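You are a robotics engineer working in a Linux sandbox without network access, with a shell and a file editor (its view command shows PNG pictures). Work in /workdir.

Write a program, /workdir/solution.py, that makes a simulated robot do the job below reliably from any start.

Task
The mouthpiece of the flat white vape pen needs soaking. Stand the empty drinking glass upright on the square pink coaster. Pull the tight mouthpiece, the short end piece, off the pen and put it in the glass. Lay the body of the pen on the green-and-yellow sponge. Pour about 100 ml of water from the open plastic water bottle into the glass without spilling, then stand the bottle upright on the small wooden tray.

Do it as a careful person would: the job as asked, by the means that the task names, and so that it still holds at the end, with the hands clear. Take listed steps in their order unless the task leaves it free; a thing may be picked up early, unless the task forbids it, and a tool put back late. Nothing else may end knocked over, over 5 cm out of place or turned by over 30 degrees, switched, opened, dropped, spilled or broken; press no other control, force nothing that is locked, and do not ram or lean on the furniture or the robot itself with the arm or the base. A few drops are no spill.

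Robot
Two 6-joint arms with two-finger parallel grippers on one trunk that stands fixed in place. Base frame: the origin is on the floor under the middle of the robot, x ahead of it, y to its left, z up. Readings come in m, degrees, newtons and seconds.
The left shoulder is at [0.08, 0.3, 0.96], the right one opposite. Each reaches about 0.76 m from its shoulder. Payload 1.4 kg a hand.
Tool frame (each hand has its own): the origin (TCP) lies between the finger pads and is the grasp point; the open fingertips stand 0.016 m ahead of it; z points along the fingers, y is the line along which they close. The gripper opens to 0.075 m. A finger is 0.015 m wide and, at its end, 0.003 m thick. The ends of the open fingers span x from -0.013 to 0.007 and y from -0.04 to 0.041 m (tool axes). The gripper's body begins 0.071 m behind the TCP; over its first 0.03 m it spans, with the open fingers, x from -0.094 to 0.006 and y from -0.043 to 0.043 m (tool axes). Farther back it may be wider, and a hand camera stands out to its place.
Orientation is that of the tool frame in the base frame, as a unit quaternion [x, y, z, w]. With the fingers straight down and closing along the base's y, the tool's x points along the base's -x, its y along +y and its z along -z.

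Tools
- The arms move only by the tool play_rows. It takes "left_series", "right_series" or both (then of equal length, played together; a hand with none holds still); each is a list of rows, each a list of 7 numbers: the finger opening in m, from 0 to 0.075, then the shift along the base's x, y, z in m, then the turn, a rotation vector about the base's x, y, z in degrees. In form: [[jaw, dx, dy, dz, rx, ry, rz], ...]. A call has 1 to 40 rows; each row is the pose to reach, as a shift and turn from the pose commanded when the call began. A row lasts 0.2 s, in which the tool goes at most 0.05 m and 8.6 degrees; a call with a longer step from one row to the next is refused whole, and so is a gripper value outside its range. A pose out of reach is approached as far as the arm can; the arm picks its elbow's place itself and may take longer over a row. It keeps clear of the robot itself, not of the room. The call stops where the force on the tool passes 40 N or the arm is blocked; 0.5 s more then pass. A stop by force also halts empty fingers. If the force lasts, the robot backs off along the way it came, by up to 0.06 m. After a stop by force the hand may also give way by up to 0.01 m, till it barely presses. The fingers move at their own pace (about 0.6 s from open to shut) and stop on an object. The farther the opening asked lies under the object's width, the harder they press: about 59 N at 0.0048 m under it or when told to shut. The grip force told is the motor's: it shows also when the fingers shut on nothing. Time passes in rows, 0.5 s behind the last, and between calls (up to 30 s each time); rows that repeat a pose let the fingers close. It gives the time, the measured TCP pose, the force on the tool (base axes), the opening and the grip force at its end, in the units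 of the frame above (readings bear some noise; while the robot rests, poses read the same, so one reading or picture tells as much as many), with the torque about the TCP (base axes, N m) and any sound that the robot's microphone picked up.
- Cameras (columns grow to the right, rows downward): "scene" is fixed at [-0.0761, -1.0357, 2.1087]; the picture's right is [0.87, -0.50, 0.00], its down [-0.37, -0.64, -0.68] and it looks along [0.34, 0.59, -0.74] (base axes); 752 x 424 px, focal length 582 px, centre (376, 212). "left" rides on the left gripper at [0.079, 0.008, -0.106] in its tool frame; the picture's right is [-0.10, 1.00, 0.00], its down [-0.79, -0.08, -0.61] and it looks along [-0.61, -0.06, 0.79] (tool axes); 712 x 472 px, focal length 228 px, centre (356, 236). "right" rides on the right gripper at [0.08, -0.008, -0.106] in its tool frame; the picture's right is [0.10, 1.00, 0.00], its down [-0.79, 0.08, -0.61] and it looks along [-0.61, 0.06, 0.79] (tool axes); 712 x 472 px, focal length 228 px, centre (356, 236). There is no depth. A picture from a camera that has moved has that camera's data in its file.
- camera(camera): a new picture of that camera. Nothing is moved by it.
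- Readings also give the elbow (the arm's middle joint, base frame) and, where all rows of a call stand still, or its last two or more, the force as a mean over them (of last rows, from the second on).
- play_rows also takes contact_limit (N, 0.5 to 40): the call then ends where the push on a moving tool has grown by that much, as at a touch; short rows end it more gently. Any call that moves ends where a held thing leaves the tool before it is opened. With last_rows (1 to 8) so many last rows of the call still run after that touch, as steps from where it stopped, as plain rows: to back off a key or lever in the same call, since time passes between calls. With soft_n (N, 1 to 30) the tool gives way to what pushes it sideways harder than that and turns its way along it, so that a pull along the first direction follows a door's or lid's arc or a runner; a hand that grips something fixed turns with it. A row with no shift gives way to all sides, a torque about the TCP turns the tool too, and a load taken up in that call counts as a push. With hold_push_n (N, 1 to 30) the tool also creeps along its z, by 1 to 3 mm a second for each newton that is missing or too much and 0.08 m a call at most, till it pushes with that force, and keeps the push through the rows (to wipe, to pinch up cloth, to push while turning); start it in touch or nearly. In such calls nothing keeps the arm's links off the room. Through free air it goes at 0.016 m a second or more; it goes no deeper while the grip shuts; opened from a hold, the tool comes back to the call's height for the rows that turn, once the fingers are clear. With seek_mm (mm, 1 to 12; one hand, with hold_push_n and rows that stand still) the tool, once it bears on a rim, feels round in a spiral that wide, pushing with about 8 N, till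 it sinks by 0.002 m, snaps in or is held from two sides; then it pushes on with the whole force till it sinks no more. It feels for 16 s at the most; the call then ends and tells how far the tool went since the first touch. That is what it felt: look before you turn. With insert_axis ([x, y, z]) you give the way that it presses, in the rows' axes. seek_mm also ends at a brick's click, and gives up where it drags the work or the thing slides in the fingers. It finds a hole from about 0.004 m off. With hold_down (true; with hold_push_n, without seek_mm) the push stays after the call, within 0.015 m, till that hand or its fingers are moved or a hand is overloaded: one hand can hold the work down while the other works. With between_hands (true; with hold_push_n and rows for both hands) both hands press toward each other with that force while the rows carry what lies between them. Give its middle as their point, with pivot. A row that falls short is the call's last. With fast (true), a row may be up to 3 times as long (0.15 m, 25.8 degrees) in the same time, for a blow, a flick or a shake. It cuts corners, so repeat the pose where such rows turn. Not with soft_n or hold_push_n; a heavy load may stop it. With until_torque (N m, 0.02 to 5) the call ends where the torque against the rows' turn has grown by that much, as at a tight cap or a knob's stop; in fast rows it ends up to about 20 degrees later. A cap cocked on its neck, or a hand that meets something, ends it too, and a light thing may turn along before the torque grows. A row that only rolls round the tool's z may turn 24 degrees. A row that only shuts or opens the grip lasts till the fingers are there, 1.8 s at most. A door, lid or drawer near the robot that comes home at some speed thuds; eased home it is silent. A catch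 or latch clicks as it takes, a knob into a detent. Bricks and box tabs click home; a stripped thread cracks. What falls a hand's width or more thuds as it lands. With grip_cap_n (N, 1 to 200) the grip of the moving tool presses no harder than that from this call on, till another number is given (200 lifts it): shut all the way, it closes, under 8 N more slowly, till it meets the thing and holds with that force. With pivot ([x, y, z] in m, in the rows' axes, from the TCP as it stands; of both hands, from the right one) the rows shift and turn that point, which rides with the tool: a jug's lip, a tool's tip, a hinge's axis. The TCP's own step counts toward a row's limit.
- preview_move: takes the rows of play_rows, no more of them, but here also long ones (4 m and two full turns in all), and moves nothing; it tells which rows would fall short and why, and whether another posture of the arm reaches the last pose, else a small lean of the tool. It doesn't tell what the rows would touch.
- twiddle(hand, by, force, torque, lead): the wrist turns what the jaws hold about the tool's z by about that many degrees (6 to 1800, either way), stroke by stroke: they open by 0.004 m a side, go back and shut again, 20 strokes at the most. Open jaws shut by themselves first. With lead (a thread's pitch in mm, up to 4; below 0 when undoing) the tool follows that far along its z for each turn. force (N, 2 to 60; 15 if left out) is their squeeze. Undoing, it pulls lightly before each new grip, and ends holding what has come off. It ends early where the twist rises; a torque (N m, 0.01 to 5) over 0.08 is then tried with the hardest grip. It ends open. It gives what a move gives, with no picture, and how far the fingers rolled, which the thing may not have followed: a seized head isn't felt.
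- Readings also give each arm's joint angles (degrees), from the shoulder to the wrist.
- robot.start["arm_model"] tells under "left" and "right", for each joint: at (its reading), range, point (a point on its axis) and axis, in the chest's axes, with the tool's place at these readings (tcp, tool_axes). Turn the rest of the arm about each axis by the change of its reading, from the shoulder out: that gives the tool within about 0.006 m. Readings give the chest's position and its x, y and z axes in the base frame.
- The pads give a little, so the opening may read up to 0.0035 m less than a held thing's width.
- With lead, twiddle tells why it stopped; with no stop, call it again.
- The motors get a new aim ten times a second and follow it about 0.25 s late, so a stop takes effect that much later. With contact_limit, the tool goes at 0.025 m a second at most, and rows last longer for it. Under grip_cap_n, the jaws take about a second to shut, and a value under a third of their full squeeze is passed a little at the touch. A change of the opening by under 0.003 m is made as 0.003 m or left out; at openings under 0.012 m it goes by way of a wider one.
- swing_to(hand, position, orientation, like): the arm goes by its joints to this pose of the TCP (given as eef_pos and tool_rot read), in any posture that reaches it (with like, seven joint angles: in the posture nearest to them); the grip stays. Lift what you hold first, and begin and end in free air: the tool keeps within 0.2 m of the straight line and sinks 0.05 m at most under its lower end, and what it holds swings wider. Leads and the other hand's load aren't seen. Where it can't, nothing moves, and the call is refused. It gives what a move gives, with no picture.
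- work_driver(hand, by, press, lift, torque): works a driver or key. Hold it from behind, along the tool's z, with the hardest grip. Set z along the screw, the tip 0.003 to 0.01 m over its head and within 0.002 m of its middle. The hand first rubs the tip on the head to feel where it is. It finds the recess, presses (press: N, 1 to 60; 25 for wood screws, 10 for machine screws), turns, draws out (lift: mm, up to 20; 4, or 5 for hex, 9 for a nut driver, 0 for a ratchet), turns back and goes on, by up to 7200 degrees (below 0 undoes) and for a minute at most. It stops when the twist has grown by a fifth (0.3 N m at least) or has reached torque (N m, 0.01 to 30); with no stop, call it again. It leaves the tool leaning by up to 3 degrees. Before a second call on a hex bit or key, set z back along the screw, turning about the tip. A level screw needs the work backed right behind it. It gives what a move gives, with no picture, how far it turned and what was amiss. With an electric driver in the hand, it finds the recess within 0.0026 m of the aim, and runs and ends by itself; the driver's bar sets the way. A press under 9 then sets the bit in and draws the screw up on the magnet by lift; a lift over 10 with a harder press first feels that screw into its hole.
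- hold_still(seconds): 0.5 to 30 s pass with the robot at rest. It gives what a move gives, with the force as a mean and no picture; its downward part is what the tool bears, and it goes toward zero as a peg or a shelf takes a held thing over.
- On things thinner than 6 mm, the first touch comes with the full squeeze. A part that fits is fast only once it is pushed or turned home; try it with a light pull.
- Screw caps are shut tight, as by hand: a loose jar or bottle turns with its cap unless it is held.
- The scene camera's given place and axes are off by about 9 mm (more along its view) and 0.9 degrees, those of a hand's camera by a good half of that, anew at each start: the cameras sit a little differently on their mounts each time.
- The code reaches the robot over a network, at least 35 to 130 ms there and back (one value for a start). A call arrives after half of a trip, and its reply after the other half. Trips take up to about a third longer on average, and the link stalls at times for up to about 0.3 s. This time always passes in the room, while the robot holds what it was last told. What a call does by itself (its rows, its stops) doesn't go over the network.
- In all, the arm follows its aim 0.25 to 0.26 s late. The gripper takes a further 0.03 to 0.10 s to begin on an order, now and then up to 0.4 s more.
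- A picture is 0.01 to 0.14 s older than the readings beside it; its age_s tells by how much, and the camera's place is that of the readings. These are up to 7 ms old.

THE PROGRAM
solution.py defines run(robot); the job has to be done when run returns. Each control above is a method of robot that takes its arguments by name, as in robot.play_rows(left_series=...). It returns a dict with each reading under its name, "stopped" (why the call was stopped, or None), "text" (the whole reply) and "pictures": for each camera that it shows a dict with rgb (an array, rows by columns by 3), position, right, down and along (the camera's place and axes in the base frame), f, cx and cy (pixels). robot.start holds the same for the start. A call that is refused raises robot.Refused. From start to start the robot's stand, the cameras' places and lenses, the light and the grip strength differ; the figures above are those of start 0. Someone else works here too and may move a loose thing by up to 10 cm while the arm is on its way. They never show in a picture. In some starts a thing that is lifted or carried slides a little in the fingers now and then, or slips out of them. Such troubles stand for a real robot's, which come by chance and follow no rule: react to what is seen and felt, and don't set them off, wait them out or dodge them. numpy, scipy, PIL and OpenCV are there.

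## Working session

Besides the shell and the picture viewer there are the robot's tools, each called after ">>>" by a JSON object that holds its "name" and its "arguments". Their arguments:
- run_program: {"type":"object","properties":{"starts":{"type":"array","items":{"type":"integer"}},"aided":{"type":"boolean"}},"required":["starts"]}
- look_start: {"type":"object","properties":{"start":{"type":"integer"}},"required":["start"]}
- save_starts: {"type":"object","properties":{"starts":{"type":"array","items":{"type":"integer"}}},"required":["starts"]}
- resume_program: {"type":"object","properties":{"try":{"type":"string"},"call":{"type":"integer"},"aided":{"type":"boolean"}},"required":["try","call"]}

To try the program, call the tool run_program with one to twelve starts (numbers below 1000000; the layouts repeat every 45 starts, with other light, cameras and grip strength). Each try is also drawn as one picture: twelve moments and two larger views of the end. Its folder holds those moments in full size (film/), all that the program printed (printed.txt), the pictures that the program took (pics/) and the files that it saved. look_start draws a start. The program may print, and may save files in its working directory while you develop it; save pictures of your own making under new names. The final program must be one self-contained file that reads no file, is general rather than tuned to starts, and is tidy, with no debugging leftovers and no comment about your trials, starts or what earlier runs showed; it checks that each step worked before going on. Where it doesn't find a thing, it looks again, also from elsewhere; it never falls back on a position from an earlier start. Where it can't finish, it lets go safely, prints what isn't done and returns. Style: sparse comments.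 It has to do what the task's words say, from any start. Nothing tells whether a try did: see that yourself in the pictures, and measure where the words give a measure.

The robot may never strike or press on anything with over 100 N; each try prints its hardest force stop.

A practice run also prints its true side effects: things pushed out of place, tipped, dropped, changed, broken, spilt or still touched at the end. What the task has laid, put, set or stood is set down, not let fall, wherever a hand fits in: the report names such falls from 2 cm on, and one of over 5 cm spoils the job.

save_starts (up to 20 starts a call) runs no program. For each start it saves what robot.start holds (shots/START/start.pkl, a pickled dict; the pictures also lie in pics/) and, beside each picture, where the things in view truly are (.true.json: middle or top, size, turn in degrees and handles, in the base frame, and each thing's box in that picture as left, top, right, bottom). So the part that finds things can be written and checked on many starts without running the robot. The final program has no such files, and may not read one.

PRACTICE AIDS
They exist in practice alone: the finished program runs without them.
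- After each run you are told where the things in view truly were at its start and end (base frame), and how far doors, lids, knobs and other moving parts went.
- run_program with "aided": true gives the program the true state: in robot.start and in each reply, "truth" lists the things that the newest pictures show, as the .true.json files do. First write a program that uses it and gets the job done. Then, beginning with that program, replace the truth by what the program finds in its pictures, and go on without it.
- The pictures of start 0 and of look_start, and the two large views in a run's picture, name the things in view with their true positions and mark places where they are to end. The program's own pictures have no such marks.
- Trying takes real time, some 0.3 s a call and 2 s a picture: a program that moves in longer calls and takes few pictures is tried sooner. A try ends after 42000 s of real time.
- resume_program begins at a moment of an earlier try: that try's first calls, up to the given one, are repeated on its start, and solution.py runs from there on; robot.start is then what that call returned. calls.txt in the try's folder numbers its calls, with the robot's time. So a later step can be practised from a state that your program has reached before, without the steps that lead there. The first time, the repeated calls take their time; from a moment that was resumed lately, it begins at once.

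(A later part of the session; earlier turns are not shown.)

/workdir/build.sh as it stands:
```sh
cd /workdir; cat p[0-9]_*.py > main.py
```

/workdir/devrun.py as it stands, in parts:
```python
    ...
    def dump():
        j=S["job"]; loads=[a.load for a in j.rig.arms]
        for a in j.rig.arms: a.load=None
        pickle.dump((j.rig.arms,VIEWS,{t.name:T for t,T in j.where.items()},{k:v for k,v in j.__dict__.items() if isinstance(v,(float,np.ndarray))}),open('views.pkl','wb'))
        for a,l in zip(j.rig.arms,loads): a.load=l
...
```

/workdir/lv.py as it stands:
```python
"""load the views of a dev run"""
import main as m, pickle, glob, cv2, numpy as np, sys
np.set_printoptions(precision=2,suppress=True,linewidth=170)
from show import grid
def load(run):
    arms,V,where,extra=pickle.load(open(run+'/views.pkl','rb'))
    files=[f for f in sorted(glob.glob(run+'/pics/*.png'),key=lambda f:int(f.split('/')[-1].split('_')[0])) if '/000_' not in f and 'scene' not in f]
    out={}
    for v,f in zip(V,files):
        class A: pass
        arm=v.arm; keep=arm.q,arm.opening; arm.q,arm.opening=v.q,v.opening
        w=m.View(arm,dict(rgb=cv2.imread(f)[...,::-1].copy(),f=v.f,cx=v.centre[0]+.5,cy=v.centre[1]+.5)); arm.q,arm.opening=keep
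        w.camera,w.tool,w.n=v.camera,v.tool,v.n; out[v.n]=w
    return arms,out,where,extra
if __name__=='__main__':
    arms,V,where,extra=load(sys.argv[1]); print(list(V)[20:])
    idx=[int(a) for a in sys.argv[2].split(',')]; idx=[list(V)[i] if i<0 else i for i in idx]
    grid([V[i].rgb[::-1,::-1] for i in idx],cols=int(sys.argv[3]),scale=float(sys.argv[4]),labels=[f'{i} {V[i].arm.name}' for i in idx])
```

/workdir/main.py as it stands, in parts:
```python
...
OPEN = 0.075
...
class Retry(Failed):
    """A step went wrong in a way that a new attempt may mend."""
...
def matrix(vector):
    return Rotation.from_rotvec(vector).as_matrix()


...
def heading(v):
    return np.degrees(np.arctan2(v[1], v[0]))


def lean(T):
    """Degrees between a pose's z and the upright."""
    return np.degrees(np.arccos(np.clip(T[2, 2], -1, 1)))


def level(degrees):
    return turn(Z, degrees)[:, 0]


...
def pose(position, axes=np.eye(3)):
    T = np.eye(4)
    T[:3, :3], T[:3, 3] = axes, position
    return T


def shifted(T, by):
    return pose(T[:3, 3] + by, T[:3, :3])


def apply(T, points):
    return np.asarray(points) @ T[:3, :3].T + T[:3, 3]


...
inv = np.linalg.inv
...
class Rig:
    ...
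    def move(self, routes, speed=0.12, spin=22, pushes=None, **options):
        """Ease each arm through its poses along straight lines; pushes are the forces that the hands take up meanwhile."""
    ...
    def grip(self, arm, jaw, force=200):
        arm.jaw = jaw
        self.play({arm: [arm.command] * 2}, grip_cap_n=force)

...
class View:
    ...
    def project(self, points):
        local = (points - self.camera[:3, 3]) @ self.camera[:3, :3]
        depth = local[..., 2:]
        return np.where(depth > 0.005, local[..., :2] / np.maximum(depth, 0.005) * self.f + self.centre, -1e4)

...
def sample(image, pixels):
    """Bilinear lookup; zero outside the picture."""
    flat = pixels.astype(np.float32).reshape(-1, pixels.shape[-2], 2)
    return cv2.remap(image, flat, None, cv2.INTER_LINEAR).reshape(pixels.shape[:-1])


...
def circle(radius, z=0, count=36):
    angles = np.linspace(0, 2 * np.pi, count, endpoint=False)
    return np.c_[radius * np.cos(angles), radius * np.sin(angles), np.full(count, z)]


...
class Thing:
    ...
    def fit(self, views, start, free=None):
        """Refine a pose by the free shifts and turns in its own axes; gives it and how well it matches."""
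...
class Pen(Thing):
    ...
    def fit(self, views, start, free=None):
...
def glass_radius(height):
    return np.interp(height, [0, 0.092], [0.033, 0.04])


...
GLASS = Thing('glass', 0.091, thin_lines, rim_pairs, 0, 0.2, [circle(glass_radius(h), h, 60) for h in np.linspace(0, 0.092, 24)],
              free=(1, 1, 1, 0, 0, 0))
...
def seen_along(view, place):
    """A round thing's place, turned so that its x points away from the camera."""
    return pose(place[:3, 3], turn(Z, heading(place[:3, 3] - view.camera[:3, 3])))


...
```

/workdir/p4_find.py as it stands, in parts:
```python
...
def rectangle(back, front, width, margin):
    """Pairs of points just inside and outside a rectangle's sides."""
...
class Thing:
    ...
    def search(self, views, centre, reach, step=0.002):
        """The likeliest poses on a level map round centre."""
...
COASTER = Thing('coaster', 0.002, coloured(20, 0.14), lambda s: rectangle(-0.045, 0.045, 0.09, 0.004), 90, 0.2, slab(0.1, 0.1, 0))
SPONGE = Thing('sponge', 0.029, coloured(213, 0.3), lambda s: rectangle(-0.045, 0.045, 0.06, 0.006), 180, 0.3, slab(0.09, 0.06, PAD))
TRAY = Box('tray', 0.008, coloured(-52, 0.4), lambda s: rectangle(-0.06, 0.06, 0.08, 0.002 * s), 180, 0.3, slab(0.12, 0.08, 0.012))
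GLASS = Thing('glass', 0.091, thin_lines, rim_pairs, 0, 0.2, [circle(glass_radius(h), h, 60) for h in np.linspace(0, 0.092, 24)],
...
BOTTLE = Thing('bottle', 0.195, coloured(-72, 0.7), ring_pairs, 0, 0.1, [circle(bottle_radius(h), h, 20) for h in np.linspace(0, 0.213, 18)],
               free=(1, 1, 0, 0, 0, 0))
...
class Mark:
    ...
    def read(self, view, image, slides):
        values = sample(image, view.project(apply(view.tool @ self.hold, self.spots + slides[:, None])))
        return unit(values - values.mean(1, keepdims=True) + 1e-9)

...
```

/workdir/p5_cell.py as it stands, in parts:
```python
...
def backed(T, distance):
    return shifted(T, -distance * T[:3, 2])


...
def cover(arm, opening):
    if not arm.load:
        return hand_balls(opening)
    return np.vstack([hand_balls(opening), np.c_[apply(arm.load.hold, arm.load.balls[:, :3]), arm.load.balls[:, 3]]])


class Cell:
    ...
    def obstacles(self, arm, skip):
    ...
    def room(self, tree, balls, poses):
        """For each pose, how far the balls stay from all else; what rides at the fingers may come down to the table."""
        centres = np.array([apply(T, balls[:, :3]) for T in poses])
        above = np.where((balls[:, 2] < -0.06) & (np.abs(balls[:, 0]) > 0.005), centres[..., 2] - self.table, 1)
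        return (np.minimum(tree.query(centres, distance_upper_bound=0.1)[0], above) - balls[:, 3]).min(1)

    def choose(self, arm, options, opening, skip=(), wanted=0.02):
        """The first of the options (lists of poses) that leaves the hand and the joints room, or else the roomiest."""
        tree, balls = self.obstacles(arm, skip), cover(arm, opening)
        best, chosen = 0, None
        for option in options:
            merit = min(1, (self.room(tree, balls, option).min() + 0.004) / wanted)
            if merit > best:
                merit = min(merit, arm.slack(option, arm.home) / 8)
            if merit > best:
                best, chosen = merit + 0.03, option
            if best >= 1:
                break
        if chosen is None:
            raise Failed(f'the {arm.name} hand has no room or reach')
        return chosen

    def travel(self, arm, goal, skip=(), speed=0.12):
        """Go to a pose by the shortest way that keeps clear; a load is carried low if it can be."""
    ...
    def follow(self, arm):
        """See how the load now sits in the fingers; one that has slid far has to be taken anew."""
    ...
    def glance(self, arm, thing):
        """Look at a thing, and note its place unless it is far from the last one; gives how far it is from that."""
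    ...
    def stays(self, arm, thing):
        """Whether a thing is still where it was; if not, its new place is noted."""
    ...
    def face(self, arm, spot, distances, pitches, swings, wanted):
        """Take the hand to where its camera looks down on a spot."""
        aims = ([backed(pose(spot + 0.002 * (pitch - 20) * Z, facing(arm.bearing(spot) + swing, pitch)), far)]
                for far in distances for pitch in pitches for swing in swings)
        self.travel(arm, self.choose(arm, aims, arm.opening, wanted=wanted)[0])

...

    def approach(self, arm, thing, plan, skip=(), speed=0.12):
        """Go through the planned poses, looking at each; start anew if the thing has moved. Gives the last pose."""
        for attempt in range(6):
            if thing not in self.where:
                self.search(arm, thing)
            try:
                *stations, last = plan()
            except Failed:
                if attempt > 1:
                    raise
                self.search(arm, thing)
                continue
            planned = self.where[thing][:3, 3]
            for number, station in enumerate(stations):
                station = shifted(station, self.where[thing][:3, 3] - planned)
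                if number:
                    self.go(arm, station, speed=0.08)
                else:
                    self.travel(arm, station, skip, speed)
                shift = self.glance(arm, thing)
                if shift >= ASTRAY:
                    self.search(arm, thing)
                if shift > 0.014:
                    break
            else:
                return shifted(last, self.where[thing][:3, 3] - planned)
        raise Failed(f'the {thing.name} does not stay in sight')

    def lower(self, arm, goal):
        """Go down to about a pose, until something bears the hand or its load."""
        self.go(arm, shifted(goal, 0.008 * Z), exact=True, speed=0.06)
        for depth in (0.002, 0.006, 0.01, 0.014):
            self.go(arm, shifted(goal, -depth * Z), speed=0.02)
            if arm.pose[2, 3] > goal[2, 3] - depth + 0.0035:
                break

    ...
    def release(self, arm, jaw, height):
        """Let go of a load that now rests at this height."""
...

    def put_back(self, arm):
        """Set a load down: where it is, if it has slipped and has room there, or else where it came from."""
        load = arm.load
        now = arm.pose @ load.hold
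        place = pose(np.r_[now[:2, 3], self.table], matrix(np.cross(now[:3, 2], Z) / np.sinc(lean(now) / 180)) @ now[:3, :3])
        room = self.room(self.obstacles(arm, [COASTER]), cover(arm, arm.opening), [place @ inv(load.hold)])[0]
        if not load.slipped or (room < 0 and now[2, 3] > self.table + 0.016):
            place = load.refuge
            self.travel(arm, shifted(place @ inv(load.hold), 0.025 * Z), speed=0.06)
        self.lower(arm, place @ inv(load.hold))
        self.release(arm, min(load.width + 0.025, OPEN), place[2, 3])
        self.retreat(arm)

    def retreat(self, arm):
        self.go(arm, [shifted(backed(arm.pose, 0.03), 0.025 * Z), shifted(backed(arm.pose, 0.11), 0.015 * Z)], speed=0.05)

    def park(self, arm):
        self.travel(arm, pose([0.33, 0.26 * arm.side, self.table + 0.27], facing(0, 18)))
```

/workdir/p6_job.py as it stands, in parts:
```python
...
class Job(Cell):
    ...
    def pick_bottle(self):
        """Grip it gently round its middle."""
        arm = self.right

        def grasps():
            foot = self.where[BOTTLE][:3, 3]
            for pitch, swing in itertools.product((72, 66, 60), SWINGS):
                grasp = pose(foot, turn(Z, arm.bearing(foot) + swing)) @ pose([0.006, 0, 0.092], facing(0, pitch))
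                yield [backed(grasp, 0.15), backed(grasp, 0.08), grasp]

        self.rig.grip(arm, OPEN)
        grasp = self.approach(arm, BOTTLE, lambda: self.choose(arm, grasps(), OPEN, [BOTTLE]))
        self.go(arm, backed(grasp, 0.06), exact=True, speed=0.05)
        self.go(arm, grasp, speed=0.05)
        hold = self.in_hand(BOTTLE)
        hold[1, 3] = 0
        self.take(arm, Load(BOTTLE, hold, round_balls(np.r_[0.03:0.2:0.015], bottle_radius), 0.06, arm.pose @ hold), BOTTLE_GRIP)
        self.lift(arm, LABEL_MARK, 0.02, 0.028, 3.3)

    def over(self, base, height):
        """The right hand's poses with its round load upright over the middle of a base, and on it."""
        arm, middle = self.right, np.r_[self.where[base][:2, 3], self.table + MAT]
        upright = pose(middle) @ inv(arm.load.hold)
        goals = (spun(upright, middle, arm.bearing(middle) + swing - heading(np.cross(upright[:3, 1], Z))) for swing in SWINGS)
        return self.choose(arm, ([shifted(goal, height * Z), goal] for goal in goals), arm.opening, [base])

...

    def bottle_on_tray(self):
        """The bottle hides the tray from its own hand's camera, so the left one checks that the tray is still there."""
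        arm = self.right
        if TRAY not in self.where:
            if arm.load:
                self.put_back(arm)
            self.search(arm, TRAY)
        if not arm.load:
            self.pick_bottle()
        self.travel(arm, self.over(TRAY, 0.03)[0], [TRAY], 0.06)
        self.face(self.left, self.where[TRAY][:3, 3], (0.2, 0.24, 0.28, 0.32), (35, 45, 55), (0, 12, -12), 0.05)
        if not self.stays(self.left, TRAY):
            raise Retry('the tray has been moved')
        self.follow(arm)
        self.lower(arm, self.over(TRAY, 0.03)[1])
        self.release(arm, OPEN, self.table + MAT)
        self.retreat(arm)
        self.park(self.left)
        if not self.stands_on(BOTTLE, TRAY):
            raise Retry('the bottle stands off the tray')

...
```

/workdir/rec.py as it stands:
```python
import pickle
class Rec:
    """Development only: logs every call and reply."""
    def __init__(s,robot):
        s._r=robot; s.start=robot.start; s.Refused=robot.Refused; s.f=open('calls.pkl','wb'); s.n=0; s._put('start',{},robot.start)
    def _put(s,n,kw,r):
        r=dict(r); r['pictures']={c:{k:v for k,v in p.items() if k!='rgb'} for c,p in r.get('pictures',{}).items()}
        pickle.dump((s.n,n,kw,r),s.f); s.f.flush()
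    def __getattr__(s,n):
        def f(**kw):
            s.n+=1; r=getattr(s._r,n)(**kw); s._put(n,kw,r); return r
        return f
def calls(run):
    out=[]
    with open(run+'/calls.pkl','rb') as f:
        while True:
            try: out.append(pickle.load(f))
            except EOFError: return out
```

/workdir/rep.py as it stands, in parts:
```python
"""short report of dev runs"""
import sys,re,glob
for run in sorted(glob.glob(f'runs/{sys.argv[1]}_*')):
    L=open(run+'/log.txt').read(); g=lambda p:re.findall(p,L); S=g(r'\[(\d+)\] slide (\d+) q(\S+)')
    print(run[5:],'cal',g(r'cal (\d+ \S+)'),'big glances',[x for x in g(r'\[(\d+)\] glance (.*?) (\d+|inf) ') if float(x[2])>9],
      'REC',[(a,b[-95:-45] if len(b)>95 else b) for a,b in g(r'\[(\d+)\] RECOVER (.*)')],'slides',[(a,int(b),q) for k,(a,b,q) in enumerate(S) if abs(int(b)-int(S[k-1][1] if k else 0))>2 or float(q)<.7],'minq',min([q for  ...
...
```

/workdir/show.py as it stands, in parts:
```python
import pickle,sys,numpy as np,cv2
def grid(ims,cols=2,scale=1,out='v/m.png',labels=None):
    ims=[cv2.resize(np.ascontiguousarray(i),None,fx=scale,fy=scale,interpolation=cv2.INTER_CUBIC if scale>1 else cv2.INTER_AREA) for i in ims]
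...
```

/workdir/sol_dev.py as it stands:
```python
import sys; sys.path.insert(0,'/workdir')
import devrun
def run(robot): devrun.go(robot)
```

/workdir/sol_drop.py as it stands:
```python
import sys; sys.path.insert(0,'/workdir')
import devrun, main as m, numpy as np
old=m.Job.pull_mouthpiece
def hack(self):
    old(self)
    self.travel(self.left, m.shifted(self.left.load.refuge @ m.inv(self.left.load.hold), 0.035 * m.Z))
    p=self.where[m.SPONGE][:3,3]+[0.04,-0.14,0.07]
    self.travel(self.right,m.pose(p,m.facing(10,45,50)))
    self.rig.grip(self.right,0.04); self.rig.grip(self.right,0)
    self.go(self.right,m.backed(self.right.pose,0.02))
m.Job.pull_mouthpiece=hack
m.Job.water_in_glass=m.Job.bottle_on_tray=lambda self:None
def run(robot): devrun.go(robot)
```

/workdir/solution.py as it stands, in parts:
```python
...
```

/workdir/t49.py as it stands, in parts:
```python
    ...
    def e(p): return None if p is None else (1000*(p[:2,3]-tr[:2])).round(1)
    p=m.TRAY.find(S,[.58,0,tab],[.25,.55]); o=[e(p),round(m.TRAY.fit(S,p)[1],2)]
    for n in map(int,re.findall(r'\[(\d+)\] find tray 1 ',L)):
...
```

```bash
cd /workdir && python - <<'E'
s=open('p5_cell.py').read()
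old=s[s.index("        centres = np.array([apply(T, balls[:, :3]) for T in poses])\n        above"):s.index("    def choose(")]
new='''        centres = np.array([apply(T, balls[:, :3]) for T in poses])
        x, y, z = np.moveaxis(centres, -1, 0)
        table = np.where((balls[:, 2] < -0.06) & (np.abs(balls[:, 0]) > 0.005), z - self.table, 1)
        trunk, shoulders = np.maximum(x - 0.17, z - 0.86), np.hypot(x - 0.06, np.abs(y) - 0.3) - 0.055
        return (np.min([tree.query(centres, distance_upper_bound=0.1)[0], table, trunk, shoulders], 0) - balls[:, 3]).min(1)

'''
s=s.replace(old,new)
old=s[s.index("    def put_back("):s.index("    def park(")]
new='''    def put_back(self, arm):
        """Set a load down: where it is, if it has slipped and has room there, or else about where it came from."""
        load = arm.load
        now = arm.pose @ load.hold
        here = pose(np.r_[now[:2, 3], self.table], matrix(np.cross(now[:3, 2], Z) / np.sinc(lean(now) / 180)) @ now[:3, :3])
        places = [here] * load.slipped + [shifted(load.refuge, far * level(angle)) for far in (0, 0.03, 0.06) for angle in range(0, 360, 45)]
        rooms = self.room(self.obstacles(arm, [COASTER]), cover(arm, arm.opening), [place @ inv(load.hold) for place in places])
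        place = here if load.slipped and now[2, 3] < self.table + 0.016 else places[np.minimum(rooms, -0.002).argmax()]
        if place is not here:
            self.travel(arm, shifted(place @ inv(load.hold), 0.025 * Z), speed=0.06)
        self.lower(arm, place @ inv(load.hold))
        self.release(arm, min(load.width + 0.025, OPEN), place[2, 3])
        self.retreat(arm)

    def retreat(self, arm):
        self.rig.move({arm: [shifted(backed(arm.pose, 0.03), 0.025 * Z), shifted(backed(arm.pose, 0.11), 0.015 * Z)]}, speed=0.05)

'''
s=s.replace(old,new)
old=s[s.index("    def approach("):s.index("        for attempt in range(6):")]
s=s.replace(old,'''    def inspect(self, arm, thing):
        """Take a close look at a thing, to know its place afresh."""
        if thing in self.where:
            self.face(arm, self.where[thing][:3, 3], (0.14, 0.17, 0.2, 0.25), (20, 10, 30), (0, 15, -15), 0.04)
        if thing not in self.where or self.glance(arm, thing) >= 0.01:
            self.search(arm, thing)

'''+old)
open('p5_cell.py','w').write(s)
s=open('p6_job.py').read()
old=s[s.index("    def bottle_on_tray("):s.index("        self.lower(arm, self.over(TRAY")]
new='''    def bottle_on_tray(self):
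        """The left camera checks that the tray has stayed put during the pouring; if not, the bottle is taken anew."""
        arm = self.right
        if arm.load:
            self.travel(arm, self.over(TRAY, 0.03)[0], [TRAY], 0.06)
            self.face(self.left, self.where[TRAY][:3, 3], (0.2, 0.24, 0.28, 0.32), (35, 45, 55), (0, 12, -12), 0.05)
            if not self.stays(self.left, TRAY):
                self.park(self.left)
                self.put_back(arm)
        if not arm.load:
            self.pick_bottle()
            self.travel(arm, self.over(TRAY, 0.03)[0], [TRAY], 0.06)
        self.follow(arm)
'''
s=s.replace(old,new)
s=s.replace('''        """Grip it gently round its middle."""
        arm = self.right
''','''        """Grip it gently round its middle. It will hide the tray from its hand's camera, so that is looked at first."""
        arm = self.right
''').replace('''        self.rig.grip(arm, OPEN)
        grasp = self.approach(arm, BOTTLE''','''        self.rig.grip(arm, OPEN)
        self.inspect(arm, TRAY)
        grasp = self.approach(arm, BOTTLE''')
open('p6_job.py','w').write(s)
s=open('p4_find.py').read()
s=s.replace("lambda s: rectangle(-0.06, 0.06, 0.08, 0.002 * s), 180, 0.3,","lambda s: rectangle(-0.06, 0.06, 0.08, 0.003 * s), 180, 0.3,")
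open('p4_find.py','w').write(s)
E
sh build.sh; sed -i 's/o=\[e(p),round(m.TRAY.fit(S,p)\[1\],2)\]/o=[e(p),sorted([round(float(m.TRAY.fit(S,x)[1]),2) for x in m.TRAY.search(S,[.58,0,tab],[.25,.55])])]/' t49.py; python t49.py
```

```text
019_start14 748 [ 2.  -0.2] [0.36, 0.37, 0.64] 226 [ 3.  -5.7] 0.51
019_start2 747 [0.5 0.4] [0.27, 0.35, 0.59] 268 [-0.6 -3.8] 0.51
019_start6 751 [-1.9  0.5] [0.29, 0.38, 0.62] 274 [-4. -0.] 0.46
019_start8 747 [-2.2 -0.6] [0.3, 0.4, 0.64]
020_start15 751 [-1.9  0.3] [0.27, 0.36, 0.57] 232 [-4.  -0.5] 0.43
020_start16 751 [-4.2  2. ] [0.26, 0.32, 0.56] 226 [-5.7  2.4] 0.42
020_start17 749 [0.2 0.9] [0.27, 0.34, 0.53] 239 [-2.5 -0.6] 0.4
020_start18 752 [-1.  -0.4] [0.27, 0.35, 0.57] 241 [-2.3 -2.4] 0.41
020_start19 750 [-2.3  0.4] [0.28, 0.38, 0.61]
020_start8 749 [-2.7 -0.4] [0.27, 0.41, 0.63] 231 [-3.5 -0.3] 0.51
020_start9 750 [-2.   0.9] [0.27, 0.36, 0.55] 230 [-6.2 -2.4] 0.47
022_start10 751 [-1.9 -0.9] [0.28, 0.37, 0.6] 251 [-4.1 -5.6] 0.53
022_start11 750 [-2.2  0. ] [0.26, 0.3, 0.64]
022_start2 746 [ 1.8 -1.1] [0.26, 0.32, 0.57] 221 [ 1.3 -5.9] 0.53
022_start24 751 [-2.9  3.4] [0.27, 0.31, 0.48] 230 [-3.7  5.8] 0.36 236 [0.1 7.8] 0.36
022_start25 749 [-3.8  1. ] [0.28, 0.34, 0.54] 248 [-6.4  0.7] 0.37
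022_start26 751 [-2.2  1.3] [0.29, 0.36, 0.59] 237 [-2.5  3.9] 0.42
```

```bash
cd /workdir && python - <<'E'
s=open('p6_job.py').read()
s=s.replace('''                self.park(self.left)
                self.put_back(arm)
        if not arm.load:
            self.pick_bottle()
''','''                self.park(self.left)
                self.put_back(arm)
                raise Retry('the tray has been moved')
        else:
            self.park(self.left)
            self.pick_bottle()
''')
open('p6_job.py','w').write(s)
E
sh build.sh; cp sol_dev.py solution.py; python -c "import main"
```

```text
(no output)
```

>>> {"name": "run_program", "arguments": {"starts": [11,24,37,27], "aided": true}}

```text
start 11: the program ran to its end; ended at 276 s after 250 calls; force stops 0; side effects: none; picture: runs/024_start11/film.png
truly, at the start (base frame, m): drinking glass middle [0.43, -0.27, 0.796], turned -90.0 degrees; coaster middle [0.56, -0.15, 0.752], turned -90.0 degrees; vape pen middle [0.409, 0.232, 0.756], turned 68.0 degrees; vape mouthpiece middle [0.459, 0.212, 0.756], turned 68.0 degrees; sponge middle [0.4, -0.14, 0.766]; water bottle middle [0.57, -0.31, 0.856], turned -90.0 degrees; wooden tray middle [0.43, -0.4, 0.756], turned 0.0 degrees; end of the coiled cable middle [0.346, 0.318, 0.756], turned -79.0 degrees; G5 piano key middle [0.607, 0.307, 0.792], turned to -0.0 degrees (shut 0.0, open 3.0); A5 piano key middle [0.606, 0.281, 0.792], turned to -0.0 degrees (shut 0.0, open 3.0); F5 piano key middle [0.607, 0.332, 0.792], turned to -0.0 degrees (shut 0.0, open 3.0); B5 piano key middle [0.605, 0.256, 0.792], turned to -0.0 degrees (shut 0.0, open 3.0); chequered mouse pad middle [0.484, 0.472, 0.751], turned -91.0 degrees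; E5 piano key middle [0.609, 0.351, 0.792], turned to -0.0 degrees (shut 0.0, open 3.0); D5 piano key middle [0.61, 0.376, 0.792], turned to -0.0 degrees (shut 0.0, open 3.0); C6 piano key middle [0.614, 0.235, 0.792], turned to -0.0 degrees (shut 0.0, open 3.0)
truly, at the end (base frame, m): drinking glass middle [0.559, -0.151, 0.8], turned -79.0 degrees; coaster middle [0.56, -0.15, 0.752], turned -90.0 degrees; vape pen middle [0.397, -0.137, 0.788], turned -8.0 degrees; sponge middle [0.4, -0.14, 0.766]; water bottle middle [0.436, -0.401, 0.86], turned -95.0 degrees; wooden tray middle [0.43, -0.4, 0.756], turned 0.0 degrees; studio headphones middle [0.432, 0.045, 0.792], turned -66.0 degrees; B5 piano key middle [0.605, 0.256, 0.792], turned to -0.0 degrees (shut 0.0, open 3.0); A5 piano key middle [0.606, 0.281, 0.792], turned to -0.0 degrees (shut 0.0, open 3.0); G5 piano key middle [0.607, 0.307, 0.792], turned to -0.0 degrees (shut 0.0, open 3.0); headphone cable middle [0.343, 0.25, 0.655]; C6 piano key middle [0.614, 0.235, 0.792], turned to -0.0 degrees (shut 0.0, open 3.0); F5 piano key middle [0.607, 0.332, 0.792], turned to -0.0 degrees (shut 0.0, open 3.0); E5 piano key middle [0.609, 0.351, 0.792], turned to -0.0 degrees (shut 0.0, open 3.0); chequered mouse pad middle [0.484, 0.472, 0.751], turned -91.0 degrees; computer mouse middle [0.454, 0.513, 0.763], turned -89.0 degrees
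truly, parts that move: G5 piano key turns from 0 (shut) to 3 (open) degrees: -0 at the start, -0 to -0 on the way, -0 at the end; A5 piano key turns from 0 (shut) to 3 (open) degrees: -0 at the start, -0 to -0 on the way, -0 at the end; F5 piano key turns from 0 (shut) to 3 (open) degrees: -0 at the start, -0 to -0 on the way, -0 at the end; B5 piano key turns from 0 (shut) to 3 (open) degrees: -0 at the start, -0 to -0 on the way, -0 at the end; E5 piano key turns from 0 (shut) to 3 (open) degrees: -0 at the start, -0 to -0 on the way, -0 at the end; D5 piano key turns from 0 (shut) to 3 (open) degrees: -0 at the start, -0 to -0 on the way, -0 at the end; C6 piano key turns from 0 (shut) to 3 (open) degrees: -0 at the start, -0 to -0 on the way, -0 at the end; B4 piano key turns from 0 (shut) to 3 (open) degrees: -0 at the start, -0 to -0 on the way, -0 at the end

start 24: the program ran to its end; ended at 270 s after 240 calls; force stops 0; side effects: none; picture: runs/024_start24/film.png
truly, at the start (base frame, m): drinking glass middle [0.53, -0.27, 0.796], turned -90.0 degrees; coaster middle [0.66, -0.15, 0.752], turned -90.0 degrees; vape pen middle [0.509, 0.232, 0.756], turned 68.0 degrees; vape mouthpiece middle [0.559, 0.212, 0.756], turned 68.0 degrees; sponge middle [0.5, -0.14, 0.766]; water bottle middle [0.67, -0.31, 0.856], turned -90.0 degrees; wooden tray middle [0.53, -0.4, 0.756], turned 0.0 degrees; end of the coiled cable middle [0.446, 0.318, 0.756], turned -79.0 degrees; headphone cable middle [0.443, 0.25, 0.655]; studio headphones middle [0.532, 0.045, 0.792], turned -66.0 degrees; computer mouse middle [0.554, 0.513, 0.763], turned -89.0 degrees; chequered mouse pad middle [0.584, 0.472, 0.751], turned -91.0 degrees; menu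 mouse button middle [0.587, 0.5, 0.764], slid to -0.0 (shut 0.0, open 0.001); main mouse button middle [0.587, 0.527, 0.763], slid to -0.0 (shut 0.0, open 0.001); A5 piano key middle [0.706, 0.281, 0.792], turned to -0.0 degrees (shut 0.0, open 3.0); G5 piano key middle [0.707, 0.307, 0.792], turned to -0.0 degrees (shut 0.0, open 3.0)
truly, at the end (base frame, m): drinking glass middle [0.659, -0.148, 0.8], turned -81.0 degrees; coaster middle [0.66, -0.15, 0.752], turned -90.0 degrees; vape pen middle [0.498, -0.136, 0.788], turned 31.0 degrees; sponge middle [0.502, -0.142, 0.766]; water bottle middle [0.519, -0.398, 0.86], turned -101.0 degrees; wooden tray middle [0.53, -0.4, 0.756], turned 0.0 degrees; end of the coiled cable middle [0.446, 0.318, 0.756], turned -79.0 degrees; studio headphones middle [0.532, 0.045, 0.792], turned -66.0 degrees; headphone cable middle [0.443, 0.25, 0.655]; computer mouse middle [0.554, 0.513, 0.763], turned -89.0 degrees; chequered mouse pad middle [0.584, 0.472, 0.751], turned -91.0 degrees; menu mouse button middle [0.587, 0.5, 0.764], slid to -0.0 (shut 0.0, open 0.001); B5 piano key middle [0.705, 0.256, 0.792], turned to -0.0 degrees (shut 0.0, open 3.0); A5 piano key middle [0.706, 0.281, 0.792], turned to -0.0 degrees (shut 0.0, open 3.0); G5 piano key middle [0.707, 0.307, 0.792], turned to -0.0 degrees (shut 0.0, open 3.0); F5 piano key middle [0.707, 0.332, 0.792], turned to -0.0 degrees (shut 0.0, open 3.0)
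truly, parts that move: menu mouse button slides from 0 (shut) to 1 (open) mm: -0 at the start, -0 to -0 on the way, -0 at the end; main mouse button slides from 0 (shut) to 1 (open) mm: -0 at the start, -0 to -0 on the way, -0 at the end; A5 piano key turns from 0 (shut) to 3 (open) degrees: -0 at the start, -0 to -0 on the way, -0 at the end; G5 piano key turns from 0 (shut) to 3 (open) degrees: -0 at the start, -0 to -0 on the way, -0 at the end; B4 piano key turns from 0 (shut) to 3 (open) degrees: -0 at the start, -0 to -0 on the way, -0 at the end; C5 piano key turns from 0 (shut) to 3 (open) degrees: -0 at the start, -0 to -0 on the way, -0 at the end; A4 piano key turns from 0 (shut) to 3 (open) degrees: -0 at the start, -0 to -0 on the way, -0 at the end; second shift key slides from 0 (shut) to 1 (open) mm: -0 at the start, -0 to -0 on the way, -0 at the end

start 37: the program ran to its end; ended at 282 s after 245 calls; force stops 0; side effects: none; picture: runs/024_start37/film.png
truly, at the start (base frame, m): drinking glass middle [0.43, -0.27, 0.796], turned -90.0 degrees; coaster middle [0.56, -0.15, 0.752], turned -90.0 degrees; vape pen middle [0.409, 0.232, 0.756], turned 68.0 degrees; vape mouthpiece middle [0.459, 0.212, 0.756], turned 68.0 degrees; sponge middle [0.4, -0.14, 0.766]; water bottle middle [0.57, -0.31, 0.856], turned -90.0 degrees; wooden tray middle [0.43, -0.4, 0.756], turned 0.0 degrees; end of the coiled cable middle [0.346, 0.318, 0.756], turned -79.0 degrees; A5 piano key middle [0.606, 0.281, 0.792], turned to -0.0 degrees (shut 0.0, open 3.0); G5 piano key middle [0.607, 0.307, 0.792], turned to -0.0 degrees (shut 0.0, open 3.0); B5 piano key middle [0.605, 0.256, 0.792], turned to -0.0 degrees (shut 0.0, open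 3.0); F5 piano key middle [0.607, 0.332, 0.792], turned to -0.0 degrees (shut 0.0, open 3.0); chequered mouse pad middle [0.484, 0.472, 0.751], turned -91.0 degrees; E5 piano key middle [0.609, 0.351, 0.792], turned to -0.0 degrees (shut 0.0, open 3.0); C6 piano key middle [0.614, 0.235, 0.792], turned to -0.0 degrees (shut 0.0, open 3.0); headphone cable middle [0.343, 0.25, 0.655]
truly, at the end (base frame, m): drinking glass middle [0.558, -0.151, 0.8], turned -78.0 degrees; coaster middle [0.56, -0.15, 0.752], turned -90.0 degrees; vape pen middle [0.396, -0.139, 0.788], turned -8.0 degrees; sponge middle [0.4, -0.14, 0.766]; water bottle middle [0.43, -0.399, 0.86], turned -103.0 degrees; wooden tray middle [0.43, -0.4, 0.756], turned 0.0 degrees; studio headphones middle [0.432, 0.045, 0.792], turned -66.0 degrees; B5 piano key middle [0.605, 0.256, 0.792], turned to -0.0 degrees (shut 0.0, open 3.0); A5 piano key middle [0.606, 0.281, 0.792], turned to -0.0 degrees (shut 0.0, open 3.0); G5 piano key middle [0.607, 0.307, 0.792], turned to -0.0 degrees (shut 0.0, open 3.0); C6 piano key middle [0.614, 0.235, 0.792], turned to -0.0 degrees (shut 0.0, open 3.0); headphone cable middle [0.343, 0.25, 0.655]; F5 piano key middle [0.607, 0.332, 0.792], turned to -0.0 degrees (shut 0.0, open 3.0); E5 piano key middle [0.609, 0.351, 0.792], turned to -0.0 degrees (shut 0.0, open 3.0); chequered mouse pad middle [0.484, 0.472, 0.751], turned -91.0 degrees; computer mouse middle [0.454, 0.513, 0.763], turned -89.0 degrees
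truly, parts that move: A5 piano key turns from 0 (shut) to 3 (open) degrees: -0 at the start, -0 to -0 on the way, -0 at the end; G5 piano key turns from 0 (shut) to 3 (open) degrees: -0 at the start, -0 to -0 on the way, -0 at the end; B5 piano key turns from 0 (shut) to 3 (open) degrees: -0 at the start, -0 to -0 on the way, -0 at the end; F5 piano key turns from 0 (shut) to 3 (open) degrees: -0 at the start, -0 to -0 on the way, -0 at the end; E5 piano key turns from 0 (shut) to 3 (open) degrees: -0 at the start, -0 to -0 on the way, -0 at the end; C6 piano key turns from 0 (shut) to 3 (open) degrees: -0 at the start, -0 to -0 on the way, -0 at the end; B4 piano key turns from 0 (shut) to 3 (open) degrees: -0 at the start, -0 to -0 on the way, -0 at the end; C5 piano key turns from 0 (shut) to 3 (open) degrees: -0 at the start, -0 to -0 on the way, -0 at the end

start 27: the program ran to its end; ended at 309 s after 274 calls; force stops 0; side effects: none; picture: runs/024_start27/film.png
truly, at the start (base frame, m): drinking glass middle [0.48, -0.22, 0.796], turned -90.0 degrees; coaster middle [0.61, -0.1, 0.752], turned -90.0 degrees; vape pen middle [0.459, 0.282, 0.756], turned 68.0 degrees; vape mouthpiece middle [0.509, 0.262, 0.756], turned 68.0 degrees; sponge middle [0.45, -0.09, 0.766]; water bottle middle [0.62, -0.26, 0.856], turned -90.0 degrees; wooden tray middle [0.48, -0.35, 0.756], turned 0.0 degrees; end of the coiled cable middle [0.396, 0.368, 0.756], turned -79.0 degrees; studio headphones middle [0.482, 0.095, 0.792], turned -66.0 degrees; headphone cable middle [0.393, 0.3, 0.655]; B5 piano key middle [0.655, 0.306, 0.792], turned to -0.0 degrees (shut 0.0, open 3.0); A5 piano key middle [0.656, 0.331, 0.792], turned to -0.0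 degrees (shut 0.0, open 3.0); G5 piano key middle [0.657, 0.357, 0.792], turned to -0.0 degrees (shut 0.0, open 3.0); C6 piano key middle [0.664, 0.285, 0.792], turned to -0.0 degrees (shut 0.0, open 3.0); F5 piano key middle [0.657, 0.382, 0.792], turned to -0.0 degrees (shut 0.0, open 3.0); chequered mouse pad middle [0.534, 0.522, 0.751], turned -91.0 degrees
truly, at the end (base frame, m): drinking glass middle [0.613, -0.098, 0.8], turned -73.0 degrees; coaster middle [0.61, -0.099, 0.752], turned -89.0 degrees; vape pen middle [0.446, -0.092, 0.788], turned -15.0 degrees; sponge middle [0.45, -0.09, 0.766]; water bottle middle [0.476, -0.347, 0.86], turned -103.0 degrees; wooden tray middle [0.48, -0.35, 0.756], turned 0.0 degrees; studio headphones middle [0.482, 0.095, 0.792], turned -66.0 degrees; headphone cable middle [0.393, 0.3, 0.655]; B5 piano key middle [0.655, 0.306, 0.792], turned to -0.0 degrees (shut 0.0, open 3.0); A5 piano key middle [0.656, 0.331, 0.792], turned to -0.0 degrees (shut 0.0, open 3.0); C6 piano key middle [0.664, 0.285, 0.792], turned to -0.0 degrees (shut 0.0, open 3.0); G5 piano key middle [0.657, 0.357, 0.792], turned to -0.0 degrees (shut 0.0, open 3.0); F5 piano key middle [0.657, 0.382, 0.792], turned to -0.0 degrees (shut 0.0, open 3.0); E5 piano key middle [0.659, 0.401, 0.792], turned to -0.0 degrees (shut 0.0, open 3.0); chequered mouse pad middle [0.534, 0.522, 0.751], turned -91.0 degrees; A sharp 5 piano key middle [0.692, 0.316, 0.798], turned to -0.0 degrees (shut 0.0, open 3.0)
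truly, parts that move: B5 piano key turns from 0 (shut) to 3 (open) degrees: -0 at the start, -0 to -0 on the way, -0 at the end; A5 piano key turns from 0 (shut) to 3 (open) degrees: -0 at the start, -0 to -0 on the way, -0 at the end; G5 piano key turns from 0 (shut) to 3 (open) degrees: -0 at the start, -0 to -0 on the way, -0 at the end; C6 piano key turns from 0 (shut) to 3 (open) degrees: -0 at the start, -0 to -0 on the way, -0 at the end; F5 piano key turns from 0 (shut) to 3 (open) degrees: -0 at the start, -0 to -0 on the way, -0 at the end; D5 piano key turns from 0 (shut) to 3 (open) degrees: -0 at the start, -0 to -0 on the way, -0 at the end; E5 piano key turns from 0 (shut) to 3 (open) degrees: -0 at the start, -0 to -0 on the way, -0 at the end; C5 piano key turns from 0 (shut) to 3 (open) degrees: -0 at the start, -0 to -0 on the way, -0 at the end
```

```bash
cd /workdir && python rep.py 024; grep -h "glance tray" runs/024_*/log.txt; cat > t52.py <<'E'
"""true mouthpiece height over time (it floats) -> level"""
import sys,glob,numpy as np
from rec import calls
for run in sorted(glob.glob(f'runs/{sys.argv[1]}_*')):
    z=[(n,round(1000*t['centre'][2])) for n,name,kw,r in calls(run) for t in r.get('truth',[]) if t['name']=='vape mouthpiece']
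    keys={k for n,name,kw,r in calls(run) for t in r.get('truth',[]) if t['name'] in('drinking glass','water bottle') for k in t}
    print(run,z[-4:],keys)
E
python t52.py 024; cat runs/024_start27/printed.txt
```

```text
024_start11 cal ['274 0.27'] big glances [('34', 'glass', '63'), ('242', 'bottle', 'inf')] REC [] slides [('217', 6, '0.81')] minq 0.81 pull ['21'] white ['0.1204'] sponge ['0.0'] rim [('0.3', '[-0.6 -0.7 -1.3]')] 0.26 lev [10, 16, 18, 18, 19, 24, 26, 28, 28, 32, 42, 46] tilt ['87.6'] 
024_start24 cal ['310 0.27'] big glances [('120', 'bottle', '14')] REC [] slides [] minq 0.90 pull ['18'] white ['0.1605'] sponge ['0.0003'] rim [('0.35', '[ 1.5  1.8 -2.1]')] 0.33 lev [12, 22, 24, 24, 28, 28, 29, 34, 40, 42] tilt ['84.5'] 
024_start27 cal ['507 0.28'] big glances [('56', 'glass', '15')] REC [('45', 'the glass has slipped in the fingers')] slides [('45', 23, '0.90'), ('65', 0, '0.92')] minq 0.87 pull ['15'] white ['0.1173'] sponge ['0.0001'] rim [('0.23', '[-1.1 -1.4  1.3]')] 0.18 lev [6, 17, 21, 18, 23, 28, 30, 34, 34, 36, 36, 36, 38, 40] tilt ['86.7'] 
024_start37 cal ['316 0.26'] big glances [('237', 'bottle', 'inf')] REC [] slides [('41', 13, '0.90'), ('123', 0, '0.99')] minq 0.83 pull ['15'] white ['0.2253'] sponge ['0.0'] rim [('0.33', '[-0.4 -0.4  0.2]')] 0.32 lev [8, 17, 20, 20, 20, 17, 28, 32, 26, 28, 33, 49, 51] tilt ['86.7'] 
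[119] glance tray 1 [ 428. -401.  749.]
[235] glance tray 6 [ 424. -405.  749.]
[118] glance tray 3 [ 527. -399.  751.]
[228] glance tray 5 [ 526. -394.  751.]
[140] glance tray 1 [ 478. -349.  749.]
[264] glance tray 3 [ 477. -352.  749.]
[113] glance tray 1 [ 428. -401.  750.]
[230] glance tray 3 [ 428. -404.  750.]
runs/024_start11 [(247, 794), (248, 794), (249, 794), (250, 794)] {'name', 'foot_top_z', 'yaw', 'size', 'centre', 'tilt'}
runs/024_start24 [(237, 784), (238, 784), (239, 784), (240, 784)] {'name', 'foot_top_z', 'yaw', 'size', 'centre', 'tilt'}
runs/024_start27 [(271, 788), (272, 788), (273, 788), (274, 788)] {'name', 'foot_top_z', 'yaw', 'size', 'centre', 'tilt'}
runs/024_start37 [(242, 799), (243, 799), (244, 799), (245, 799)] {'name', 'foot_top_z', 'yaw', 'size', 'centre', 'tilt'}
```

```bash
cd /workdir && cat > t53.py <<'E'
"""pour trace: time, true tilt, gauge, true mouthpiece height"""
import sys,re,pickle,numpy as np,main as m
from rec import calls
for run in sys.argv[1:]:
    L=open(run+'/log.txt').read(); lev={int(a):float(b) for a,b in re.findall(r'\[(\d+)\] water_level (\S+)',L)}; tl={int(a):float(b) for a,b in re.findall(r'\[(\d+)\] tilt (\S+)',L)}
    arms=pickle.load(open(run+'/views.pkl','rb'))[0]; o=[];t=0;R0=None
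    for n,name,kw,r in calls(run):
        t=r.get('time_s',t)
        if 'right_eef_pos' in r: arms[1].read(r)
        if n in lev and tl.get(n,99)>78 and n>min(lev):
            T={x['name']:x for x in r.get('truth',[])}; b=T.get('water bottle',{}); mp=T.get('vape mouthpiece')
            R=arms[1].pose; d=0 if R0 is None else m.gap(R,R0)[1]; R0=R
            o.append('%d t%.1f cmd%.1f d%.2f true%s L%.1f m%s'%(n,t,tl.get(n,0),d,b.get('tilt'),1000*lev[n],mp and '%.1f/%s'%(1000*mp['centre'][2]-748.5,mp['tilt'])))
    print(run); print('\n'.join(o))
E
python t53.py runs/024_start37 runs/024_start11 runs/024_start24
```

```text
runs/024_start37
175 t213.3 cmd79.6 d0.00 true80 L4.0 m29.5/0
178 t214.7 cmd81.6 d1.89 true81 L8.5 m29.5/0
180 t215.9 cmd81.6 d0.26 true82 L17.0 m29.5/0
182 t217.1 cmd81.6 d0.00 true81 L20.5 m29.5/0
184 t218.3 cmd81.6 d0.60 true81 L19.5 m29.5/0
187 t219.8 cmd82.6 d1.29 true82 L19.5 m29.5/0
190 t221.2 cmd83.6 d1.45 true83 L17.0 m29.5/0
193 t222.6 cmd84.6 d0.98 true84 L28.0 m29.5/0
195 t223.8 cmd84.6 d0.16 true84 L32.5 m30.5/1
197 t225.0 cmd84.6 d0.20 true84 L26.5 m32.5/0
200 t226.4 cmd85.3 d0.79 true85 L28.5 m33.5/2
203 t227.8 cmd86.0 d0.94 true86 L33.0 m37.5/1
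206 t229.2 cmd86.7 d0.56 true86 L49.0 m39.5/17
209 t232.8 cmd0.0 d11.78 true75 L51.0 m38.5/33
runs/024_start11
181 t212.1 cmd79.6 d0.00 true77 L4.0 m29.5/0
184 t213.3 cmd81.6 d2.65 true80 L4.0 m29.5/0
187 t214.4 cmd83.6 d1.78 true81 L10.5 m29.5/0
189 t215.5 cmd83.6 d1.47 true82 L15.5 m29.5/0
191 t216.6 cmd83.6 d0.70 true82 L17.5 m29.5/0
193 t217.7 cmd83.6 d0.28 true81 L18.0 m29.5/0
196 t218.8 cmd84.6 d0.82 true82 L19.0 m29.5/0
199 t220.1 cmd85.6 d1.66 true83 L24.5 m29.5/0
201 t221.2 cmd85.6 d0.63 true83 L26.5 m29.5/0
203 t222.2 cmd85.6 d0.34 true84 L27.5 m29.5/0
206 t223.4 cmd86.6 d0.57 true84 L27.5 m30.5/0
209 t224.7 cmd87.6 d1.60 true86 L32.5 m31.5/1
211 t225.7 cmd87.6 d0.50 true86 L41.5 m29.5/0
214 t229.2 cmd0.0 d12.50 true72 L46.5 m44.5/90
runs/024_start24
182 t212.1 cmd79.6 d0.00 true79 L4.0 m29.5/0
185 t213.3 cmd81.6 d2.27 true82 L12.0 m29.5/0
187 t214.4 cmd81.6 d0.67 true81 L22.0 m29.5/0
189 t215.5 cmd81.6 d0.85 true82 L24.0 m29.5/0
191 t216.6 cmd81.6 d0.67 true82 L24.5 m29.5/0
194 t217.8 cmd82.6 d0.84 true82 L27.5 m29.5/0
196 t219.0 cmd82.6 d0.39 true82 L28.5 m29.5/0
199 t220.2 cmd83.6 d1.06 true84 L29.0 m29.5/0
202 t221.4 cmd84.5 d0.92 true84 L34.5 m29.5/0
204 t222.6 cmd84.5 d0.00 true84 L40.5 m29.5/0
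207 t225.9 cmd0.0 d12.32 true72 L42.0 m34.5/2
```

```bash
cd /workdir && cat > t54.py <<'E'
import sys,re,numpy as np,main as m,cv2
from lv import load
from show import grid
run=sys.argv[1]; ns=[int(a) for a in sys.argv[2].split(',')]
arms,V,where,extra=load(run); L=open(run+'/log.txt').read(); lev={int(a):float(b) for a,b in re.findall(r'\[(\d+)\] water_level (\S+)',L)}
dry=V[min(lev)]; G=m.pose(where['glass'][:3,3]); G=m.GLASS.fit([dry],m.seen_along(dry,G),(0,.5,.5,0,0,0))[0]; foot=G[:3,3]
print('eye',dry.camera[:3,3]-foot)
ims=[];ch=[]
for n in ns:
    v=V[n]; c=v.project(foot[None]+.045*m.Z)[0]; k=2.2; M=np.array([[-k,0,130+k*c[0]],[0,-k,170+k*c[1]]])
    a=cv2.warpAffine(v.rgb,M,(260,340),flags=cv2.INTER_CUBIC); d=v.tint-dry.tint
    d=np.hypot(*(cv2.GaussianBlur(p.astype(np.float32),(0,0),.7) for p in(d.real,d.imag)))
    b=cv2.warpAffine(np.uint8(np.clip(np.dstack([d]*3)/.15,0,1)*255),M,(260,340))
    for h,col in((lev[n],(255,0,0)),(.012,(0,255,0))):
        for p in v.project(foot+m.circle(m.glass_radius(h)-.002,h,24))@M[:,:2].T+M[:,2]: cv2.circle(b,tuple(p.astype(int)),1,col,-1)
    ims.append(a); ch.append(b)
grid(ims+ch,cols=len(ns),scale=1,labels=[f'{n} {1000*lev[n]:.1f}' for n in ns]*2)
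E
python t54.py runs/024_start37 182,190,195,197,200,203,209
```

```text
eye [-0.17  0.16  0.18]
```

View /workdir/v/m.png

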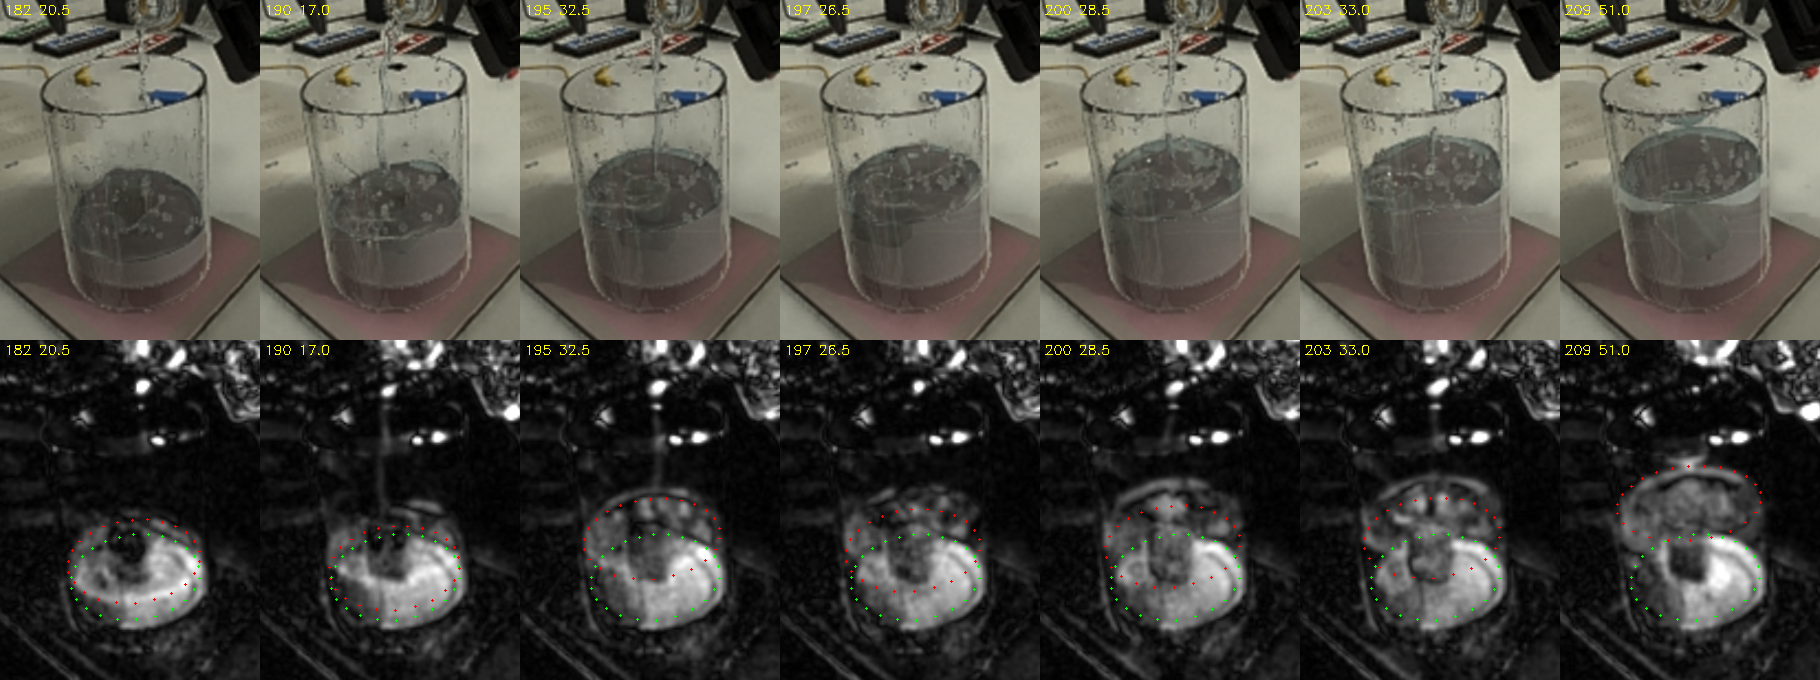

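```bash
cd /workdir && cat > t55.py <<'E'
"""cache the gauge pictures of all pours"""
import sys,re,glob,pickle,numpy as np,main as m,cv2,os
from lv import load
from rec import calls
D=pickle.load(open('pours.pkl','rb')) if os.path.exists('pours.pkl') else {}
for run in sorted(glob.glob('runs/0[12]*')+glob.glob('runs/0[3-9]*')):
    if run<'runs/019' or run in D: continue
    try: L=open(run+'/log.txt').read()
    except Exception: continue
    lev={int(a):float(b) for a,b in re.findall(r'\[(\d+)\] water_level (\S+)',L)}
    if len(lev)<8 or max(lev.values())<.03: continue
    arms,V,where,extra=load(run)
    if max(lev) not in V: continue
    dry=V[min(lev)]; G=m.pose(where['glass'][:3,3])
    G=max((m.GLASS.fit([dry],m.shifted(m.seen_along(dry,G),up*m.Z),(0,.5,.5,0,0,0)) for up in(0,-.003,.003)),key=lambda f:f[1])[0]; foot=G[:3,3]
    mp={n:(t['centre'][2],t['tilt']) for n,name,kw,r in calls(run) for t in r.get('truth',[]) if t['name']=='vape mouthpiece'}
    c=np.round(dry.project(foot[None]+.045*m.Z)[0]).astype(int); x0,y0=max(c[0]-70,0),max(c[1]-90,0); W=[]
    for n in lev:
        v=V[n]; w=object.__new__(m.View); w.__dict__.update(camera=v.camera,f=v.f,centre=v.centre-[x0,y0],n=n,old=lev[n],mp=mp.get(n))
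        for k in('rgb','shade','tint','free'): setattr(w,k,getattr(v,k)[y0:y0+180,x0:x0+140].copy())
        W.append(w)
    D[run]=(foot,W,mp[max(mp)] if mp else None); del V
pickle.dump(D,open('pours.pkl','wb')); print(len(D))
E
python t55.py; cat > t56.py <<'E'
import pickle,numpy as np,main as m,cv2
from show import grid
D=pickle.load(open('pours.pkl','rb')); ims=[];lab=[]
H=np.arange(0.004,0.075,0.0005)
for run,(foot,W,end) in D.items():
    dry=W[0]; arc=np.array([m.level(m.heading(foot-dry.camera[:3,3])+a) for a in range(-60,61,5)])
    wall=foot+(m.glass_radius(H)-.002)[:,None,None]*arc+H[:,None,None]*m.Z; px=dry.project(wall)
    k0=max(0,next(k for k,w in enumerate(W) if w.old>.005)-2); Ws=W[k0:]; P=[]
    for f in(lambda w:128+300*(w.shade-dry.shade),lambda w:128+1200*(w.tint-dry.tint).real,lambda w:128+1200*(w.tint-dry.tint).imag):
        A=np.array([np.median(m.sample(f(w).astype(np.float32),px),1) for w in Ws]).T[::-1]
        I=cv2.resize(np.uint8(np.clip(np.dstack([A]*3),0,255)),(100,213),interpolation=cv2.INTER_NEAREST)
        for k,w in enumerate(Ws): cv2.circle(I,(int((k+.5)*100/len(Ws)),int(213-(w.old-.004)*3000)),1,(255,0,0),-1)
        P.append(I)
    ims.append(np.hstack(P)); lab.append(run[5:])
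grid(ims,cols=6,scale=1,labels=lab)
E
python t56.py
```

```text
18
```

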